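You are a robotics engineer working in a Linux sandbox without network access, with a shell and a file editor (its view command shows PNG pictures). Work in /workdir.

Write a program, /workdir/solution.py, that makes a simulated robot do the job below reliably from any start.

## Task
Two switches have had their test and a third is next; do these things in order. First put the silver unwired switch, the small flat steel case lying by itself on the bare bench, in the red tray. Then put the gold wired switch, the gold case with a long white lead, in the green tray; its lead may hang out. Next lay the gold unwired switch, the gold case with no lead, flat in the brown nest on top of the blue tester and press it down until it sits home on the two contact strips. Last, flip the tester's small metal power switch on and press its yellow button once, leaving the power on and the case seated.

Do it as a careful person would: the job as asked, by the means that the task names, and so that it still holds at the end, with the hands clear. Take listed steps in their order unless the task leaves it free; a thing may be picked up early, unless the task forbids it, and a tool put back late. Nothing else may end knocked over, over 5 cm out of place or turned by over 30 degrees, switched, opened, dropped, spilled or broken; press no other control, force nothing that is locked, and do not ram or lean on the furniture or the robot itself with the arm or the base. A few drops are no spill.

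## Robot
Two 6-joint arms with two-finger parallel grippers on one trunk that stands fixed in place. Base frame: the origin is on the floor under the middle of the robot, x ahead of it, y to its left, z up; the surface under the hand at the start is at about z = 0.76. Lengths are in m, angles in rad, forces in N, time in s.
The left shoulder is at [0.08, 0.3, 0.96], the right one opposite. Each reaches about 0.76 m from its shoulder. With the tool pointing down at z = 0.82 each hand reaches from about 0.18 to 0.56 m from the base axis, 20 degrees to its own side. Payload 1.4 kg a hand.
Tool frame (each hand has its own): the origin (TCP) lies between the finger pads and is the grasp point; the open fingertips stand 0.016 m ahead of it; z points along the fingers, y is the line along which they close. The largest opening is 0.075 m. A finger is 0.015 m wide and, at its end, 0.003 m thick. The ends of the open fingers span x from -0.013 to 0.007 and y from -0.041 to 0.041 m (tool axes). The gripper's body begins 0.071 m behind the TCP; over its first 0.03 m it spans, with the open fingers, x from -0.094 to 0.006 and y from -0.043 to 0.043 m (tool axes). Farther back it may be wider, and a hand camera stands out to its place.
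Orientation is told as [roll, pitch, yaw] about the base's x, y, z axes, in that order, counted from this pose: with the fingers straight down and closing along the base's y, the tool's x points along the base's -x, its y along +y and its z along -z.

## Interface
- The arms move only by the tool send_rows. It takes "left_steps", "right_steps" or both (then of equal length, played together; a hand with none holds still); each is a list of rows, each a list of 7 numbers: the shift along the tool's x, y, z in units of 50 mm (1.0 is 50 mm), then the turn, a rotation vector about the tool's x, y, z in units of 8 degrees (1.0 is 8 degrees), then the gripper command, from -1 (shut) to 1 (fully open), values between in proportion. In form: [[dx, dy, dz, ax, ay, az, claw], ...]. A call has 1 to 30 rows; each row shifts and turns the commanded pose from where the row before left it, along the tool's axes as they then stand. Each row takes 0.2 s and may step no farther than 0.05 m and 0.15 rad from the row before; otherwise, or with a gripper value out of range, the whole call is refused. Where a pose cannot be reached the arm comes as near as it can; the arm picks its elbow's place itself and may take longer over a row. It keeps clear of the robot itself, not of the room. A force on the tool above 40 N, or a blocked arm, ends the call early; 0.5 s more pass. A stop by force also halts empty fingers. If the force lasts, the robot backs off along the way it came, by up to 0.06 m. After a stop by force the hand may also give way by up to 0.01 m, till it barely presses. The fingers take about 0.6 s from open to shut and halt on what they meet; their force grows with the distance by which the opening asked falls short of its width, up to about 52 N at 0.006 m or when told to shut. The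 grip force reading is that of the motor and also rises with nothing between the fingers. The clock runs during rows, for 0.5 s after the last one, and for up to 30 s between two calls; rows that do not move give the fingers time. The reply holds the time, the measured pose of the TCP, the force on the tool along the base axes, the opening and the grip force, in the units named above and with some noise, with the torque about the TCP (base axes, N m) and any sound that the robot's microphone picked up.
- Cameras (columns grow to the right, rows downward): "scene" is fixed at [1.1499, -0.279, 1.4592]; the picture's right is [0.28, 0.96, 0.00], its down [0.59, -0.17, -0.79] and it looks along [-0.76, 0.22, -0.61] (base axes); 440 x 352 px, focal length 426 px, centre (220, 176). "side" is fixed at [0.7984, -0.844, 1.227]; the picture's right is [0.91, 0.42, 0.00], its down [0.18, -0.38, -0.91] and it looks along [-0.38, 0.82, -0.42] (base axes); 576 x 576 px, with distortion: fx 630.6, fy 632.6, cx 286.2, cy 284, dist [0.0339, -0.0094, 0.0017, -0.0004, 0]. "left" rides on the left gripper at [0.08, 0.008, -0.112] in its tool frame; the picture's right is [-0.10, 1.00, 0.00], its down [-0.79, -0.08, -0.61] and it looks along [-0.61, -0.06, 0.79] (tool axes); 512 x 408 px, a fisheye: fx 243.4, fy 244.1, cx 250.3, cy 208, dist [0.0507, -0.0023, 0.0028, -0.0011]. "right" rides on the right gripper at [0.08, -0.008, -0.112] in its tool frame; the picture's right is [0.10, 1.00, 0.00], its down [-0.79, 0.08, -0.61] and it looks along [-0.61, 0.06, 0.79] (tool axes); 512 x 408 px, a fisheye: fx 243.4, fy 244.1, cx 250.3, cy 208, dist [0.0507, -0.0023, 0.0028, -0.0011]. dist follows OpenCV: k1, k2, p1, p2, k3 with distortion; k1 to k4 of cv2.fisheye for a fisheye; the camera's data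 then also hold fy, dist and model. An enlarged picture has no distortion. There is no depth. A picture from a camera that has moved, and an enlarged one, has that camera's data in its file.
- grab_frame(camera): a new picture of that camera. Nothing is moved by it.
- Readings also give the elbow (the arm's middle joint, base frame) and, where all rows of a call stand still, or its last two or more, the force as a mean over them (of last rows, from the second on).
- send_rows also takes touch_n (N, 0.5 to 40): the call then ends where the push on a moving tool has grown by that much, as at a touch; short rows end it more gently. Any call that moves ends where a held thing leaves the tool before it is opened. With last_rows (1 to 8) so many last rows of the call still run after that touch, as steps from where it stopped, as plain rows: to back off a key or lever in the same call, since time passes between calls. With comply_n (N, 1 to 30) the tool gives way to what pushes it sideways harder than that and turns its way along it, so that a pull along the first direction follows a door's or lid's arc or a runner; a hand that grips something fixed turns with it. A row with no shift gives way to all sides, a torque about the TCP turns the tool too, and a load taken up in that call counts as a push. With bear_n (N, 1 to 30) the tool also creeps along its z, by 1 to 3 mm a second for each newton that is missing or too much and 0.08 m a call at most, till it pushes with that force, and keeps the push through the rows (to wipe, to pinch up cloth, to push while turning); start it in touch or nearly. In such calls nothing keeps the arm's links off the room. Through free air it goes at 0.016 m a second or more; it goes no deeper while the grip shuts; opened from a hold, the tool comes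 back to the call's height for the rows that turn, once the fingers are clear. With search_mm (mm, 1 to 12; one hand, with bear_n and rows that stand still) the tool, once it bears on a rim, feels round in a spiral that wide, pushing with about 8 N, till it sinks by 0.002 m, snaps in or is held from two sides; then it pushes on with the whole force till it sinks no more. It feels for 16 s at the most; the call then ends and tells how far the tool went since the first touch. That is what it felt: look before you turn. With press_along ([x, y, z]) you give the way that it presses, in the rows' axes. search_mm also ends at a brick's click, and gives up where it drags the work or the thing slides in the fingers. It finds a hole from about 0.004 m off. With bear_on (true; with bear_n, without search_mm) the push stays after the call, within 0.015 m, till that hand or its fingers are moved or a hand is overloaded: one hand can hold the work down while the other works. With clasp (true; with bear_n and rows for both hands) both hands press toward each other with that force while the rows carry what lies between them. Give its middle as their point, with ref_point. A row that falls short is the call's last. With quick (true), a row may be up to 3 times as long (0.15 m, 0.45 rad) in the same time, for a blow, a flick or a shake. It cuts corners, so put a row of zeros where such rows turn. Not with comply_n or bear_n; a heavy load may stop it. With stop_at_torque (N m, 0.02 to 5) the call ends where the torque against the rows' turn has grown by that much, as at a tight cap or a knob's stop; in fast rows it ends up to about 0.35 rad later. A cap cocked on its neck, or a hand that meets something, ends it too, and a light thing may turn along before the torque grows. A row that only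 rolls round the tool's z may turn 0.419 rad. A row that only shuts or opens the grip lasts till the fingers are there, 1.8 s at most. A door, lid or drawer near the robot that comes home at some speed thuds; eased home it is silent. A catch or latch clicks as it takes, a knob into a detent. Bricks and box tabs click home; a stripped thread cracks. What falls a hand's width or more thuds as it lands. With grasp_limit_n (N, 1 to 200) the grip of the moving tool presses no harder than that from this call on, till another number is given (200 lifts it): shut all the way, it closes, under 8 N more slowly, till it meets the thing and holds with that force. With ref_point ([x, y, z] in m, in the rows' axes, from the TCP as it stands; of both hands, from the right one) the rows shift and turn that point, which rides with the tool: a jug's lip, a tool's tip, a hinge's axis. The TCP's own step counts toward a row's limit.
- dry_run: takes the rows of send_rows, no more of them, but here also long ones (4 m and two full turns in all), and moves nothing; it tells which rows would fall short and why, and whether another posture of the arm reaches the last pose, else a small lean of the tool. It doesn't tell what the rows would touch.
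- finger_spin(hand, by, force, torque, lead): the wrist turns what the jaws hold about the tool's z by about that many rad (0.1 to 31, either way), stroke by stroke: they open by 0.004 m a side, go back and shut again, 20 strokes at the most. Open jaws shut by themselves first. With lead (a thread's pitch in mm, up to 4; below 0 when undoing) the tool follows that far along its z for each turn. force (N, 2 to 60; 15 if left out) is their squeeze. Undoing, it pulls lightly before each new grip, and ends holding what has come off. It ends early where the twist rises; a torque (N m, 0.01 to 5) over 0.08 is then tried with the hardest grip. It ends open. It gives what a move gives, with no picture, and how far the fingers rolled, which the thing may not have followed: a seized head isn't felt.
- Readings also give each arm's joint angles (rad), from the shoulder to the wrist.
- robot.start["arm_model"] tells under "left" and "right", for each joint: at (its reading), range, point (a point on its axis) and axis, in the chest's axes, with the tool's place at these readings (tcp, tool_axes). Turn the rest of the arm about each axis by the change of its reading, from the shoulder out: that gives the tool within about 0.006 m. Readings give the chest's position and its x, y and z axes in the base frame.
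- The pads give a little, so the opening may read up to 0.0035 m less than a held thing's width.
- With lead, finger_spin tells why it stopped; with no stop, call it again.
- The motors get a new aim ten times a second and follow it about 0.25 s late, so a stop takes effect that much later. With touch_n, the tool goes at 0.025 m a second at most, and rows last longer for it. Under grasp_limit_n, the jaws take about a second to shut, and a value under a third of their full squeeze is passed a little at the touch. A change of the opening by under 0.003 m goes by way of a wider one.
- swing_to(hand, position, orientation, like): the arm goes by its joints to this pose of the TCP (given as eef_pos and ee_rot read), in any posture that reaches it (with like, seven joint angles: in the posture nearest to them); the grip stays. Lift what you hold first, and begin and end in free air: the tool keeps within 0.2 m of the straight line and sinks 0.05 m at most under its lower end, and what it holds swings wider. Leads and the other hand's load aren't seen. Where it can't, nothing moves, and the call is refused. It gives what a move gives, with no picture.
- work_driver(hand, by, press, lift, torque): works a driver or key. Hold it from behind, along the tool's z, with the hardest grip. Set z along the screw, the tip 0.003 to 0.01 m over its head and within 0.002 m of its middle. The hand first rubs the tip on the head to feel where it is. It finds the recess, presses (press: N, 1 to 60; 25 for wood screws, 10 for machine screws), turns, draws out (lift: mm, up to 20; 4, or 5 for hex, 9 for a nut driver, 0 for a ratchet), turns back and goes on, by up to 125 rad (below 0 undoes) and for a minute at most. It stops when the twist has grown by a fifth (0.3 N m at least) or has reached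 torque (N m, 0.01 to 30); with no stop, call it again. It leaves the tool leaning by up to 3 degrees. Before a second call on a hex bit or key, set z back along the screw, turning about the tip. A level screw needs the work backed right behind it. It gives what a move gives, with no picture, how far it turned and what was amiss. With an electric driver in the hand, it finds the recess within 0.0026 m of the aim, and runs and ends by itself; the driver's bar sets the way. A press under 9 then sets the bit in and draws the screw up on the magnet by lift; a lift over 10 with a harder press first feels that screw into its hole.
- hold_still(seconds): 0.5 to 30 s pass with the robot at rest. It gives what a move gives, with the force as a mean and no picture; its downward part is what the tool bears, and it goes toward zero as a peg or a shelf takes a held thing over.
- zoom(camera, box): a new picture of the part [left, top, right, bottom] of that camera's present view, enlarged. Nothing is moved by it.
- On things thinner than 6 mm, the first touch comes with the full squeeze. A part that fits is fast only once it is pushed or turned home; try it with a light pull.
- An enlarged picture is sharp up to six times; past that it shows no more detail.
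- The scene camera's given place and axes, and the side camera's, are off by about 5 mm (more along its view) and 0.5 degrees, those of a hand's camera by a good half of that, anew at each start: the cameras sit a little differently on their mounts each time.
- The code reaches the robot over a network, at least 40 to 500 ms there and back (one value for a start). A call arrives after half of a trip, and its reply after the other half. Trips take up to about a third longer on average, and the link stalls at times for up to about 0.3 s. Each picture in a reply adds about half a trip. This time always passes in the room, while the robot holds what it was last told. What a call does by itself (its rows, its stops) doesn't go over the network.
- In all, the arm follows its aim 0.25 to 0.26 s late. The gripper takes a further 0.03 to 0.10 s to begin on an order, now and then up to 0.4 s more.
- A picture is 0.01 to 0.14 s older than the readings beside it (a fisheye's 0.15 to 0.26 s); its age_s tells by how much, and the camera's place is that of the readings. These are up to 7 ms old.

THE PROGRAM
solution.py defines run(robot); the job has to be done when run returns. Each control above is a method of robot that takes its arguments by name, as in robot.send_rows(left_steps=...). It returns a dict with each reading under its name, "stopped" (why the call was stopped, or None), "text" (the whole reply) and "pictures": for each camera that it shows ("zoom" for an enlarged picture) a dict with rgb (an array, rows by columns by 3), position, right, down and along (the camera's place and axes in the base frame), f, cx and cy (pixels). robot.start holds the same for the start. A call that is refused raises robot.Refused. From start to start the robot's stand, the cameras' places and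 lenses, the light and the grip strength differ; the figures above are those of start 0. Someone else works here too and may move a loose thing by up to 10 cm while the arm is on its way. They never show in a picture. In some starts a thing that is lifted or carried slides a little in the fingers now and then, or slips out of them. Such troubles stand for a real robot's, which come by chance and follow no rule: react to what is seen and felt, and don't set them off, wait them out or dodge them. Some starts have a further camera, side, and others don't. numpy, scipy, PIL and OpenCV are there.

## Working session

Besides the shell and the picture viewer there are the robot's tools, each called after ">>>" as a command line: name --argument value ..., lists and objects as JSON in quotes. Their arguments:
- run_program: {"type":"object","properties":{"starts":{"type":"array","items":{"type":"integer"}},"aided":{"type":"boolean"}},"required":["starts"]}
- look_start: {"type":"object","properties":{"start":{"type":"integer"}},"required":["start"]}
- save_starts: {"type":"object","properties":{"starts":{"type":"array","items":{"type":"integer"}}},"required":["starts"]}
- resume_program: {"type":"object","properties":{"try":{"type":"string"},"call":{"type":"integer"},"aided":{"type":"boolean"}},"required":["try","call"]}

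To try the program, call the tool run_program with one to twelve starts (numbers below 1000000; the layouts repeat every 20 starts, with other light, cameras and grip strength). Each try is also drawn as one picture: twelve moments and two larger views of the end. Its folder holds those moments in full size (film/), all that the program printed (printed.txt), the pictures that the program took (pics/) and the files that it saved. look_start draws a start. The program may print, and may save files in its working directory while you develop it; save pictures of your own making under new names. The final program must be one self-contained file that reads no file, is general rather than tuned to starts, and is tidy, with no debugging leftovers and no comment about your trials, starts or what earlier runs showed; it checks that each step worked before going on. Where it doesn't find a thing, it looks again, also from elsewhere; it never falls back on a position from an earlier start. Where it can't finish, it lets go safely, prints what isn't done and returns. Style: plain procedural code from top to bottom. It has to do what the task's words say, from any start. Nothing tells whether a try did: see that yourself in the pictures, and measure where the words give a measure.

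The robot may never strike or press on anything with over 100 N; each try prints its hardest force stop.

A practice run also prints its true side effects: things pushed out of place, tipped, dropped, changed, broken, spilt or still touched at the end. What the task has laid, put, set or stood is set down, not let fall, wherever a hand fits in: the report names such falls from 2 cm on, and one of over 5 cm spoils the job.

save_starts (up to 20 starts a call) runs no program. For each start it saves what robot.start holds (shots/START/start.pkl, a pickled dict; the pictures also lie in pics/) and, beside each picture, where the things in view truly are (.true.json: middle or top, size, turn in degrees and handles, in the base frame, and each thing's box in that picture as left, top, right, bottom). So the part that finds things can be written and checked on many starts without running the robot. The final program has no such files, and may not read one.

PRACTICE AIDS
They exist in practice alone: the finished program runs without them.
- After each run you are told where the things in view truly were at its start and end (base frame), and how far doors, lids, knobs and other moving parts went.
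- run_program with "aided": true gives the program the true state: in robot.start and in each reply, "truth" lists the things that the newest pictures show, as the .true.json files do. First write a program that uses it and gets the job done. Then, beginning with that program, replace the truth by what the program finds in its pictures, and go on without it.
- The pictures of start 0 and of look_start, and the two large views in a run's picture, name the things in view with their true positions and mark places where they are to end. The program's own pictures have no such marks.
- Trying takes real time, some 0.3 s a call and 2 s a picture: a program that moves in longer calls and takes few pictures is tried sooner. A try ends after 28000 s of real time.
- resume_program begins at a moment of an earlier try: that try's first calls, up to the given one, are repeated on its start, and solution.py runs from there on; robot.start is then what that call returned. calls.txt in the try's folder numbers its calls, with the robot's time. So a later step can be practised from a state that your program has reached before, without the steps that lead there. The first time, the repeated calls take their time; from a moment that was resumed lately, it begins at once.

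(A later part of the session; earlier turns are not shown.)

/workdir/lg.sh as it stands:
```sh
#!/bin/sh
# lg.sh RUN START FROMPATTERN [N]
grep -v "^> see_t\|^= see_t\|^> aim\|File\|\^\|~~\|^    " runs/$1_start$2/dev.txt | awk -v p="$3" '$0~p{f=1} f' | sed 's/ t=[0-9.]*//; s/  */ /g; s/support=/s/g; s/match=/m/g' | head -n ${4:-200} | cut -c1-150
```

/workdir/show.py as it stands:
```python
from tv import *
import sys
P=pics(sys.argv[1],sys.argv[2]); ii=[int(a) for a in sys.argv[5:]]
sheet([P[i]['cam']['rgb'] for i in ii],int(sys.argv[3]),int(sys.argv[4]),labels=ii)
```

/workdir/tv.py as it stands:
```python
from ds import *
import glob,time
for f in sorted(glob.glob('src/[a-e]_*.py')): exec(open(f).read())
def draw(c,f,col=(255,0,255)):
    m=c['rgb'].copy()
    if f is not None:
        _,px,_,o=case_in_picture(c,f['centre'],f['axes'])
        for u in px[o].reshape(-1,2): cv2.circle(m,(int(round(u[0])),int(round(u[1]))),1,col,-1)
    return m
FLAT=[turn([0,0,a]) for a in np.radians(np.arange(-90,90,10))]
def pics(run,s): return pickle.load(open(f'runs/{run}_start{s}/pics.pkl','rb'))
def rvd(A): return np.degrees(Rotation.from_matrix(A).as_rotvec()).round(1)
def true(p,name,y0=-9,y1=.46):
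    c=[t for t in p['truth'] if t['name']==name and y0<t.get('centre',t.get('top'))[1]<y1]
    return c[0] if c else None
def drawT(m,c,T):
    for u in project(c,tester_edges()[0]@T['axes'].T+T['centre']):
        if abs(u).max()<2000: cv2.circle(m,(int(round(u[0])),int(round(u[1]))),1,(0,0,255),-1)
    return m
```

>>> run_program --starts '[1,2,6]' --aided true

```text
start 1: the program ran to its end; ended at 255 s after 182 calls; force stops 0; side effects: none; picture: runs/010_start1/film.png
truly, at the start (base frame, m): unwired switch middle [0.55, -0.13, 0.764], turned -90.0 degrees; red parts tray top [0.43, -0.05, 0.763], turned -90.0 degrees; wired switch middle [0.57, -0.24, 0.764], turned -90.0 degrees; green parts tray top [0.43, -0.3, 0.763], turned -90.0 degrees; unwired switch middle [0.51, 0.33, 0.764], turned -90.0 degrees; tester nest top [0.65, 0.332, 0.83], turned -90.0 degrees; tester power switch middle [0.643, 0.207, 0.839], turned to -18.0 degrees (shut -18.0, open 18.0); test button middle [0.647, 0.26, 0.827], slid to -0.0 (shut 0.0, open 0.004); parts tray middle [0.43, -0.3, 0.78], turned -90.0 degrees; parts tray middle [0.43, -0.05, 0.78], turned -90.0 degrees; cooling fan switch middle [0.66, -0.086, 0.852], turned to -18.0 degrees (shut -18.0, open 18.0); switch lead middle [0.699, -0.141, 0.812]; wired switch middle [0.464, 0.649, 0.843], turned -47.0 degrees; heat dial middle [0.664, -0.031, 0.845], turned to 0.0 degrees (shut 0.0, open 180.0); switch bunch middle [0.623, 0.63, 0.789], turned -90.0 degrees; switch bunch middle [0.686, 0.582, 0.805], turned -90.0 degrees
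truly, at the end (base frame, m): unwired switch middle [0.427, -0.052, 0.768], turned -88.0 degrees; red parts tray top [0.43, -0.055, 0.763], turned -90.0 degrees; wired switch middle [0.416, -0.306, 0.77], turned -98.0 degrees; green parts tray top [0.436, -0.304, 0.763], turned -90.0 degrees; unwired switch middle [0.51, 0.33, 0.764], turned -90.0 degrees; tester nest top [0.65, 0.332, 0.83], turned -90.0 degrees; tester power switch middle [0.643, 0.207, 0.839], turned to -18.0 degrees (shut -18.0, open 18.0); test button middle [0.647, 0.26, 0.827], slid to -0.0 (shut 0.0, open 0.004); parts tray middle [0.436, -0.304, 0.78], turned -90.0 degrees; switch lead middle [0.555, -0.218, 0.82]; parts tray middle [0.43, -0.055, 0.78], turned -90.0 degrees; switch bunch middle [0.686, 0.582, 0.805], turned -90.0 degrees; switch bunch middle [0.829, 0.535, 0.782], turned -90.0 degrees; cooling fan switch middle [0.66, -0.086, 0.852], turned to -18.0 degrees (shut -18.0, open 18.0); heat dial middle [0.664, -0.031, 0.845], turned to 0.0 degrees (shut 0.0, open 180.0); switch bunch middle [0.735, 0.607, 0.784], turned -90.0 degrees
truly, parts that move: tester power switch turns from -18 (shut) to 18 (open) degrees: -18 at the start, -18 to -18 on the way, -18 at the end; test button slides from 0 (shut) to 4 (open) mm: -0 at the start, -0 to -0 on the way, -0 at the end; cooling fan switch turns from -18 (shut) to 18 (open) degrees: -18 at the start, -18 to -18 on the way, -18 at the end; heat dial turns from 0 (shut) to 180 (open) degrees: 0 at the start, 0 to 0 on the way, 0 at the end
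 the left hand was stopped: stopped in row 5 (left hand): the arm was blocked (hand on something outside); the commanded pose is now the measured one

start 2: the program ran to its end; ended at 170 s after 150 calls; force stops 0; side effects: none; picture: runs/010_start2/film.png
truly, at the start (base frame, m): unwired switch middle [0.5, -0.13, 0.764], turned -90.0 degrees; red parts tray top [0.38, -0.05, 0.763], turned -90.0 degrees; wired switch middle [0.52, -0.24, 0.764], turned -90.0 degrees; green parts tray top [0.38, -0.3, 0.763], turned -90.0 degrees; unwired switch middle [0.46, 0.33, 0.764], turned -90.0 degrees; tester nest top [0.6, 0.332, 0.83], turned -90.0 degrees; tester power switch middle [0.593, 0.207, 0.839], turned to -18.0 degrees (shut -18.0, open 18.0); test button middle [0.597, 0.26, 0.827], slid to -0.0 (shut 0.0, open 0.004); parts tray middle [0.38, -0.3, 0.78], turned -90.0 degrees; parts tray middle [0.38, -0.05, 0.78], turned -90.0 degrees; cooling fan switch middle [0.61, -0.086, 0.852], turned to -18.0 degrees (shut -18.0, open 18.0); switch lead middle [0.649, -0.141, 0.812]; heat dial middle [0.614, -0.031, 0.845], turned to 0.0 degrees (shut 0.0, open 180.0); wired switch middle [0.414, 0.649, 0.843], turned -47.0 degrees; switch bunch middle [0.636, 0.582, 0.805], turned -90.0 degrees; switch bunch middle [0.573, 0.63, 0.789], turned -90.0 degrees
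truly, at the end (base frame, m): unwired switch middle [0.5, -0.13, 0.764], turned -90.0 degrees; red parts tray top [0.38, -0.05, 0.763], turned -90.0 degrees; wired switch middle [0.52, -0.24, 0.764], turned -90.0 degrees; green parts tray top [0.38, -0.3, 0.763], turned -90.0 degrees; unwired switch middle [0.46, 0.33, 0.764], turned -90.0 degrees; tester nest top [0.6, 0.332, 0.83], turned -90.0 degrees; tester power switch middle [0.601, 0.207, 0.839], turned to 18.0 degrees (shut -18.0, open 18.0); test button middle [0.597, 0.26, 0.827], slid to -0.0 (shut 0.0, open 0.004); cooling fan switch middle [0.61, -0.086, 0.852], turned to -18.0 degrees (shut -18.0, open 18.0); parts tray middle [0.38, -0.05, 0.78], turned -90.0 degrees; heat dial middle [0.614, -0.031, 0.845], turned to 0.0 degrees (shut 0.0, open 180.0); switch lead middle [0.649, -0.141, 0.812]; parts tray middle [0.38, -0.3, 0.78], turned -90.0 degrees; switch bunch middle [0.636, 0.582, 0.805], turned -90.0 degrees; switch bunch middle [0.779, 0.535, 0.782], turned -90.0 degrees; switch bunch middle [0.685, 0.607, 0.784], turned -90.0 degrees
truly, parts that move: tester power switch turns from -18 (shut) to 18 (open) degrees: -18 at the start, -18 to 18 on the way, 18 at the end; test button slides from 0 (shut) to 4 (open) mm: -0 at the start, -0 to 4 on the way, -0 at the end; cooling fan switch turns from -18 (shut) to 18 (open) degrees: -18 at the start, -18 to -18 on the way, -18 at the end; heat dial turns from 0 (shut) to 180 (open) degrees: 0 at the start, 0 to 0 on the way, 0 at the end

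start 6: the program ran to its end; ended at 233 s after 179 calls; force stops 0; side effects: none; picture: runs/010_start6/film.png
truly, at the start (base frame, m): unwired switch middle [0.55, -0.23, 0.764], turned -90.0 degrees; red parts tray top [0.43, -0.15, 0.763], turned -90.0 degrees; wired switch middle [0.57, -0.34, 0.764], turned -90.0 degrees; green parts tray top [0.43, -0.4, 0.763], turned -90.0 degrees; unwired switch middle [0.51, 0.23, 0.764], turned -90.0 degrees; tester nest top [0.65, 0.232, 0.83], turned -90.0 degrees; tester power switch middle [0.643, 0.107, 0.839], turned to -18.0 degrees (shut -18.0, open 18.0); test button middle [0.647, 0.16, 0.827], slid to -0.0 (shut 0.0, open 0.004); parts tray middle [0.43, -0.4, 0.78], turned -90.0 degrees; parts tray middle [0.43, -0.15, 0.78], turned -90.0 degrees; wired switch middle [0.464, 0.549, 0.843], turned -47.0 degrees; cooling fan switch middle [0.66, -0.186, 0.852], turned to -18.0 degrees (shut -18.0, open 18.0); steel case middle [0.417, 0.581, 0.764], turned -110.0 degrees; switch lead middle [0.699, -0.241, 0.812]; wired switch middle [0.477, 0.6, 0.805], turned -159.0 degrees; heat dial middle [0.664, -0.131, 0.845], turned to 0.0 degrees (shut 0.0, open 180.0)
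truly, at the end (base frame, m): unwired switch middle [0.43, -0.147, 0.768], turned -88.0 degrees; red parts tray top [0.431, -0.15, 0.763], turned -90.0 degrees; wired switch middle [0.424, -0.403, 0.771], turned -92.0 degrees; green parts tray top [0.434, -0.401, 0.763], turned -90.0 degrees; unwired switch middle [0.51, 0.23, 0.764], turned -90.0 degrees; tester nest top [0.65, 0.232, 0.83], turned -90.0 degrees; tester power switch middle [0.643, 0.107, 0.839], turned to -18.0 degrees (shut -18.0, open 18.0); test button middle [0.647, 0.16, 0.827], slid to -0.0 (shut 0.0, open 0.004); parts tray middle [0.434, -0.401, 0.78], turned -90.0 degrees; switch lead middle [0.561, -0.308, 0.823]; parts tray middle [0.431, -0.15, 0.78], turned -90.0 degrees; switch bunch middle [0.686, 0.482, 0.805], turned -90.0 degrees; switch bunch middle [0.829, 0.435, 0.782], turned -90.0 degrees; cooling fan switch middle [0.66, -0.186, 0.852], turned to -18.0 degrees (shut -18.0, open 18.0); heat dial middle [0.664, -0.131, 0.845], turned to 0.0 degrees (shut 0.0, open 180.0); switch bunch middle [0.735, 0.507, 0.784], turned -90.0 degrees
truly, parts that move: tester power switch turns from -18 (shut) to 18 (open) degrees: -18 at the start, -18 to -18 on the way, -18 at the end; test button slides from 0 (shut) to 4 (open) mm: -0 at the start, -0 to -0 on the way, -0 at the end; cooling fan switch turns from -18 (shut) to 18 (open) degrees: -18 at the start, -18 to -18 on the way, -18 at the end; heat dial turns from 0 (shut) to 180 (open) degrees: 0 at the start, 0 to 0 on the way, 0 at the end
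 the left hand was stopped: stopped in row 5 (left hand): the arm was blocked (hand on something outside); the commanded pose is now the measured one
```

```bash
cd /workdir && for s in 1 2 6; do echo == $s; grep "offset\|TIP\|FAILED\|^IN\|take_as_still\|spot_tray\|^!" runs/010_start$s/dev.txt | sed 's/  */ /g' | cut -c1-130; done; ./lg.sh 010 2 "TIP 1.05 4" | grep -v "^= \|grab_f" | sed 's/unw.*t0//' | tail -n +5 | cut -c1-90
```

```text
== 1
offset left [-4.2 1.2 1.5]
offset right [4.4 1.5 0.7]
= spot_tray <[451.1 -32.8 760. ] [ 0. 0. -3.8] whole=0.53>
= spot_tray <[431.3 -35.9 760. ] [ 0. 0. -4.3] whole=0.86>
= spot_tray <[431.7 -44.9 762.6] [ 0. 0. -2.6] whole=0.53>
IN True
= spot_tray <[ 430.4 -301.5 762.6] [ 0. 0. -1.7] whole=0.50>
= spot_tray <[ 431.8 -305.1 762.6] [ 0. 0. -1.4] whole=1.00>
= spot_tray <[ 435.3 -301.5 762.8] [ 0. 0. -1.6] whole=0.53>
IN True
= take_as_still <[650.9 331.9 830. ] [0. 0. 1.] support=0.93>
TIP 0.55 0 [-1.5 -1.6 3.3] [-0.3 0.1 0.6] [647.9 286.5 824.8] [-2.12 0.03 1.83]
TIP 0.55 1 [-2.7 -2. 1. ] [-0.4 0.3 0.5] [646.4 285.6 821.5] [-2.02 0.06 4.48]
TIP 0.55 2 [-1.9 -0.8 0.6] [-0.1 0.4 1. ] [646.2 285.8 820.6] [-8.23 0.62 8.17]
TIP 0.55 3 [-1.6 -0.5 0.6] [-0.2 0.6 1. ] [646.1 285.2 819.7] [-7.24 0.22 12.47]
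TIP 0.55 4 [-1.8 -1.1 1. ] [-0.2 0.8 1. ] [645.5 284.5 819. ] [-5.53 0.15 17.47]
TIP 0.8 0 [ 0.2 -0.7 1.7] [0.1 0.2 1.2] [649. 286.5 823.6] [-0.12 -0.11 2.31]
TIP 0.8 1 [-1.1 -1. 0.5] [0. 0.4 1.1] [647.3 284.7 821.5] [1.5 0.13 5.5 ]
TIP 0.8 2 [-1.4 -0.7 1. ] [-0.2 0.5 1.1] [646.7 285.1 820.7] [ 5. -0.05 9.9 ]
TIP 0.8 3 [-1.6 -1. 0.9] [-0.3 0.7 1. ] [646. 284.9 819.6] [ 2.18 0.13 11.98]
TIP 0.8 4 [-1.3 -0.7 0.8] [-0.4 1. 0.9] [645.3 283.3 818.5] [-5.19 0.91 14.26]
TIP 1.05 0 [-0.8 -0.6 3.2] [0. 0.2 1.2] [648.3 286.7 824.8] [ 0.26 -0.13 2.12]
TIP 1.05 1 [-2.3 -0.5 1.2] [-0.2 0.4 1.2] [646.7 286.8 821.7] [ 6.36 -0.61 4.14]
TIP 1.05 2 [-2.3 -0.4 1.3] [-0.3 0.4 1.3] [646. 285.7 820.7] [ 6.96 -0.33 5.34]
TIP 1.05 3 [-2.8 -0.1 1.4] [-0.5 0.7 1.3] [644.4 284.9 819.2] [ 6.02 -0.45 8.38]
== 2
offset left [-2.5 -2.1 4.4]
offset right [-3.1 -2.7 1.8]
= spot_tray None
= spot_tray <[335.8 -86.1 760. ] [ 0. 0. 96.2] whole=0.53>
= spot_tray <[373.1 -75.5 760. ] [0. 0. 4.4] whole=1.00>
! pick the case is no longer where it was
FAILED the case is no longer where it was
= take_as_still <[602. 334.1 826.6] [-0. -0. 0.4] support=0.93>
TIP 0.55 0 [0. 0.6 2.9] [0.2 0.1 0.1] [599.1 291. 820.7] [-0.02 0.36 2.51]
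TIP 0.55 1 [-1.3 1.7 -0.9] [0.6 0.4 0.8] [597.2 290.8 816.5] [-5.77 0.77 6.15]
TIP 0.55 2 [-1. 1.8 -1. ] [0.6 0.6 0.8] [596.7 291. 815.9] [-7.35 0.29 10.12]
TIP 0.55 3 [-1.5 0.5 -0.8] [0.3 0.6 0.2] [596.4 291.2 815.3] [-8.39 0.3 15.96]
TIP 0.55 4 [-0.7 2.1 -1.3] [0.6 0.9 0.8] [596. 291.2 814.6] [-11.86 0.36 21.43]
TIP 0.8 0 [-0.7 -0.9 2.8] [0.2 0.2 0. ] [598.7 290.6 820.4] [-0.59 0.48 2.41]
TIP 0.8 1 [-3.5 1.1 -0.8] [0.6 0.2 1. ] [595.6 290.8 816.2] [3.38 0.21 6.36]
TIP 0.8 2 [-3.6 1.2 -0.7] [0.6 0.4 1. ] [595.1 290.4 815.3] [-2.27 0.66 10.55]
TIP 0.8 3 [-3.4 1.1 -0.4] [0.6 0.5 1. ] [594.6 290.7 814.6] [-0.97 0.13 14.94]
TIP 0.8 4 [-3.6 0.7 -0.8] [0.6 0.7 1. ] [594. 290.3 813.7] [-5.27 0.06 19.42]
TIP 1.05 0 [-0.5 -0.9 3.1] [0.2 0.2 0. ] [598.9 290.5 820.8] [-0.51 0.02 2.02]
TIP 1.05 1 [-4.4 1. -0.7] [0.6 0.2 1.1] [594.7 290.6 816.1] [3.3 0.53 5.55]
TIP 1.05 2 [-4.5 -0.7 -0.7] [0.3 0.4 0.2] [594.1 290.5 815.2] [2.25 0.19 7.97]
TIP 1.05 3 [-4.7 -1. -0.7] [0.3 0.6 0.4] [593.4 290.4 814.1] [ 1.21 0.23 11.42]
TIP 1.05 4 [ 8.1 1.3 -2.7] [1.7 0.5 3.9] [591.6 290.4 812.3] [-2.01 0.15 15.03]
== 6
offset left [-5.8 -0. -1.2]
offset right [-3.4 0. 2.2]
= spot_tray <[ 440.9 -147.6 760. ] [ 0. 0. -1.8] whole=0.50>
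= spot_tray <[ 440.6 -145.6 760. ] [ 0. 0. -2.4] whole=1.00>
= spot_tray <[ 433.3 -144.2 764.6] [ 0. 0. -2.3] whole=0.42>
IN True
= spot_tray <[ 423.8 -398.2 764.6] [ 0. 0. -3.3] whole=0.47>
= spot_tray <[ 426.4 -408.1 764.6] [ 0. 0. -1.4] whole=1.00>
= spot_tray <[ 432.6 -402.7 763.2] [ 0. 0. -2.3] whole=0.53>
IN True
= take_as_still <[651.6 234.5 831.1] [-0. -0. 0.8] support=0.94>
TIP 0.55 0 [-0.6 0.2 2.3] [0.3 0.2 1. ] [646.8 189.1 825.7] [ 1.82 -0.03 1.31]
TIP 0.55 1 [-2.5 -0.1 -1.4] [0.2 0.3 0.7] [645. 189.2 820.9] [-3.04 1. 4.08]
TIP 0.55 2 [-1.6 1.3 -1.9] [0.4 0.6 1.2] [644.8 189.3 819.8] [-5.66 1.61 7.92]
TIP 0.55 3 [-1.4 1.6 -1.7] [0.5 0.7 1.2] [644.3 188.7 818.9] [-4.64 1.71 12.09]
TIP 0.55 4 [-1.8 1.3 -2.2] [0.5 0.9 1.1] [643.9 188.6 817.6] [-7.3 1.92 16.69]
TIP 0.8 0 [ 0.2 -0.3 2.9] [0.6 0.3 1.5] [647.9 189.2 825.9] [-3.11 0.63 1.84]
TIP 0.8 1 [-3.2 0.9 -1.7] [0.6 0.4 1.4] [644.1 188.4 820.8] [-0.57 0.7 4.69]
TIP 0.8 2 [-2.6 0.9 -1.4] [0.5 0.7 1.3] [643.6 188. 820. ] [ 5.74 -0.82 8.72]
TIP 0.8 3 [-3.3 0.8 -1.4] [0.4 0.7 1.2] [643.1 188. 818.9] [ 3.43 -0.39 11.1 ]
TIP 0.8 4 [-3.3 0.6 -1.3] [0.4 0.8 1.2] [642.6 187.7 817.7] [-1.02 1.18 14.41]
TIP 1.05 0 [-1.6 -1.1 1.1] [0.6 0.3 1.6] [646.4 189.4 824.5] [ 1.85 -0.62 1.68]
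TIP 1.05 1 [-4. -1.3 -1.6] [0.6 0.5 1.5] [643.2 188.2 820.8] [ 2.5 -0.69 3.96]
TIP 1.05 2 [-5. -1.3 -1.5] [0.5 0.5 1.3] [642.2 186.7 819.8] [ 4.1 -0.52 4.86]
TIP 1.05 3 [-5. -1.6 -1.4] [0.5 0.8 1.3] [640.9 185.9 818.5] [ 6.2 -0.88 8.82]
 94 l p=[581.6 203.9 889.2] r=[ -0.9 -38.8 2.7] F=[ 5.4 -1. -0.9] w=20.0 
 96 zoom #32 
 97 l p=[591.4 206.8 886.1] r=[ -1.5 -40.5 3.5] F=[-3.2 0.2 1.6] w=20.0 
 98 l p=[590.7 208.6 881.2] r=[ -1.4 -40.5 3.6] F=[ 0.8 -0.9 2.3] w=20.0 
 99 l p=[589.8 208.7 875.8] r=[ -1.4 -40.3 3.5] F=[ 1.1 -0.7 2.1] w=20.0 
 100 l p=[589.2 209. 872.7] r=[ -1.4 -40.4 3.6] F=[-0.1 -0.5 2.3] w=20.0 
 101 l p=[587.8 209.1 868.4] r=[ -1.4 -40.4 3.5] F=[ 0.9 -0.7 2.2] w=20.0 
 102 l p=[588.6 209.1 864.4] r=[ -1.4 -40.3 3.5] F=[-0.2 -0. 1.9] w=20.0 
 103 l p=[589.5 209. 861.3] r=[ -1.4 -40.4 3.6] F=[-0.1 -0.4 2.1] w=20.0 
 104 l p=[588.9 208.8 856.3] r=[ -1.4 -40.4 3.5] F=[-0.7 -0.1 2. ] w=20.0 
 105 l p=[588. 208.8 852.3] r=[ -1.4 -40.3 3.5] F=[-0.9 -0.2 2. ] w=20.0 
 106 l p=[588.9 208.8 849.4] r=[ -1.4 -40.4 3.5] F=[-0.6 0. 2.5] w=20.0 
 107 l p=[587.9 208.9 846.9] r=[ -1.4 -40.3 3.5] F=[-0.6 -0.1 1.9] w=20.0 
 108 zoom #33 
 109 l p=[588. 210.7 846.7] r=[ -1. -40.3 3.4] F=[-0.5 -0.1 1.9] w=7.5 
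 110 l p=[588. 210.7 846.7] r=[ -1. -40.3 3.4] F=[-0.6 -0.2 2.1] w=7.5 
 111 zoom #34  switch=-17.9
 112 l p=[588.4 211.1 846.9] r=[ -0.9 -39.9 3.4] F=[-8.2 1.4 1.3] w=7.5 
 113 l p=[588.8 211.3 846.9] r=[ -0.7 -39.2 3.3] F=[-8.5 1.5 1.6] w=7.5 
 114 zoom #35  switch=-16.7
 115 l p=[589.3 211.4 847.2] r=[ -0.5 -38.4 3.1] F=[-10.6 1.6 1.6] w=7.5 
 116 l p=[590. 211.4 847.6] r=[ -0.2 -37.6 3. ] F=[-11.4 1.6 1.7] w=7.5 
 117 zoom #36  switch=-14.6
 118 l p=[591.4 211.4 848.3] r=[ 0. -36.7 2.7] F=[-10.2 0.8 2. ] w=7.5 
 119 l p=[595.6 211.5 848.9] r=[ 0. -36.7 2.8] F=[-9.4 1.4 1.2] w=7.5 
 120 zoom #37  switch=-0.5
 121 l p=[601. 211.5 848.6] r=[ -0.2 -36.9 2.9] F=[-11.1 1.6 -0.1] w=7.5 
 122 l p=[602.8 211.5 848.2] r=[ -0.1 -36.4 2.9] F=[-9.8 1.3 -0.1] w=7.5 heard: click
 123 zoom #38  switch=18.0
 124 l p=[602.3 211.3 848.1] r=[ 0. -36.3 2.8] F=[-3.1 0.4 -0.2] w=20.5 left hand out of r
 125 l p=[616.8 208.6 898.4] r=[ 0.2 -35.6 2.7] F=[-3.8 0.7 -2.3] w=20.5 
 126 l p=[590.4 211.2 894.2] r=[ -1. -38.7 3.2] F=[ 7.5 -1.6 -0.2] w=20.5 
 127 zoom #39  switch=18.0
> press_on <[600.6 334.3 828.1] [ 0.5 0.7 -0. ] s0.97> [ -3. -72. 1.] 6
 128 l p=[590.7 260.8 891.5] r=[ -1.3 -36.6 -0.1] F=[-6.1 0.1 -0.6] w=0.2 
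 129 l p=[590.6 261.1 886.1] r=[ -1.6 -35.7 -0.4] F=[-6.8 0.1 -0.1] w=0.2 
 131 l p=[593.9 263.1 872.4] r=[ -1.5 -35.9 -0.4] F=[-0.7 -0.5 2.3] w=0.2 
> lower_onto left [598.6 263.5 827.4]
 132 l p=[592.1 263.8 868.1] r=[ -1.5 -35.7 -0.4] F=[ 1.6 -0.6 1.9] w=0.2 
 133 l p=[591.4 263.8 863.5] r=[ -1.5 -35.6 -0.4] F=[-2.7 -0.3 1.8] w=0.2 
 134 l p=[593.3 263.8 860.8] r=[ -1.5 -35.9 -0.4] F=[-0.3 -0.4 2.1] w=0.2 
 135 l p=[591.4 263.7 856.3] r=[ -1.5 -35.7 -0.4] F=[ 0.9 -0.5 2. ] w=0.2 
 136 l p=[592.4 263.8 851. ] r=[ -1.5 -35.7 -0.4] F=[-1.2 -0.5 2.1] w=0.2 
 137 l p=[591.2 264. 846.7] r=[ -1.5 -35.7 -0.4] F=[-1.3 -0.3 1.6] w=0.2 
 138 l p=[592.4 263.7 844. ] r=[ -1.5 -35.8 -0.4] F=[-0.2 0.3 2.3] w=0.2 
 139 l p=[593. 263.7 841.1] r=[ -1.5 -36. -0.4] F=[-0.2 -0.2 2.4] w=0.2 
 140 l p=[593.2 263.7 839.1] r=[ -1.5 -36.3 -0.4] F=[ 0.4 -0.2 3.8] w=0.2 heard: click
 141 l p=[593.3 263.8 837.4] r=[ -1.6 -36.6 -0.4] F=[ 0. -0.5 4.1] w=0.2 
 142 l p=[594.3 263.7 837. ] r=[ -1.6 -37.1 -0.4] F=[ 2.8 -0.3 5.9] w=0.2 
> press left 6
 143 l p=[599.8 262.8 833.7] r=[ -2.1 -43.5 -0.1] F=[-3.2 -0. 13. ] w=0.2 
 144 l p=[599.2 263.5 839.6] r=[ -1.6 -38. -0.3] F=[-5.6 0.4 1.6] w=0.2 heard: click
 145 l p=[587.6 264.2 854.3] r=[ -1.3 -33.8 -0.5] F=[ 0.1 -0.2 -3.1] w=0.2 
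 146 l p=[589.8 264.4 881.7] r=[ -1.4 -34.1 -0.5] F=[ 1.6 -0.8 -2.5] w=0.2 
 147 zoom #41  switch=18.0
 148 hold_still #42  switch=18.0
 149 zoom #42  switch=18.0
 150 hold_still #43  switch=18.0
```

```bash
cd /workdir && grep -n "pick\|fit_case\|zoom\|take_as_l" runs/010_start2/dev.txt | head -14 | sed 's/  */ /g' | cut -c1-140; python3 show.py 010 2 4 380 32 34 38 39 41 42 9 10
```

```text
1: 1 zoom #0 unw[460, 330, 764] y-90 t0
3: 3 zoom #1 unw[460, 330, 764] y-90 t0
5: 4 zoom #2 unw[500, -130, 764] y-90 t0 wir[520, -240, 764] y-90 t0
7: 6 zoom #3 unw[500, -130, 764] y-90 t0 wir[520, -240, 764] y-90 t0
24: 16 zoom #9 unw[500, -130, 764] y-90 t0 wir[520, -240, 764] y-90 t0
25:= fit_case <[ 488.2 -137.8 740.4] [-4.3 0.7 1.2] support=0.92 match=0.81>
27:> pick right silver <[ 488.2 -137.8 740.4] [-4.3 0.7 1.2] support=0.92 match=0.81> [-0.5000 -0.5600 -0.6200 -0.6800]
29: 18 zoom #10 unw[500, -130, 764] y-90 t0 wir[520, -240, 764] y-90 t0
30:= fit_case None
31:! pick the case is no longer where it was
37:= take_as_level <[600.1 330.1 831.1] [-0. 0. -1.1] support=0.88>
44:= take_as_level <[602.1 334. 826.6] [-0. -0. -0.5] support=0.93>
173: 96 zoom #32 unw[460, 330, 764] y-90 t0
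185: 108 zoom #33 unw[460, 330, 764] y-90 t0
```

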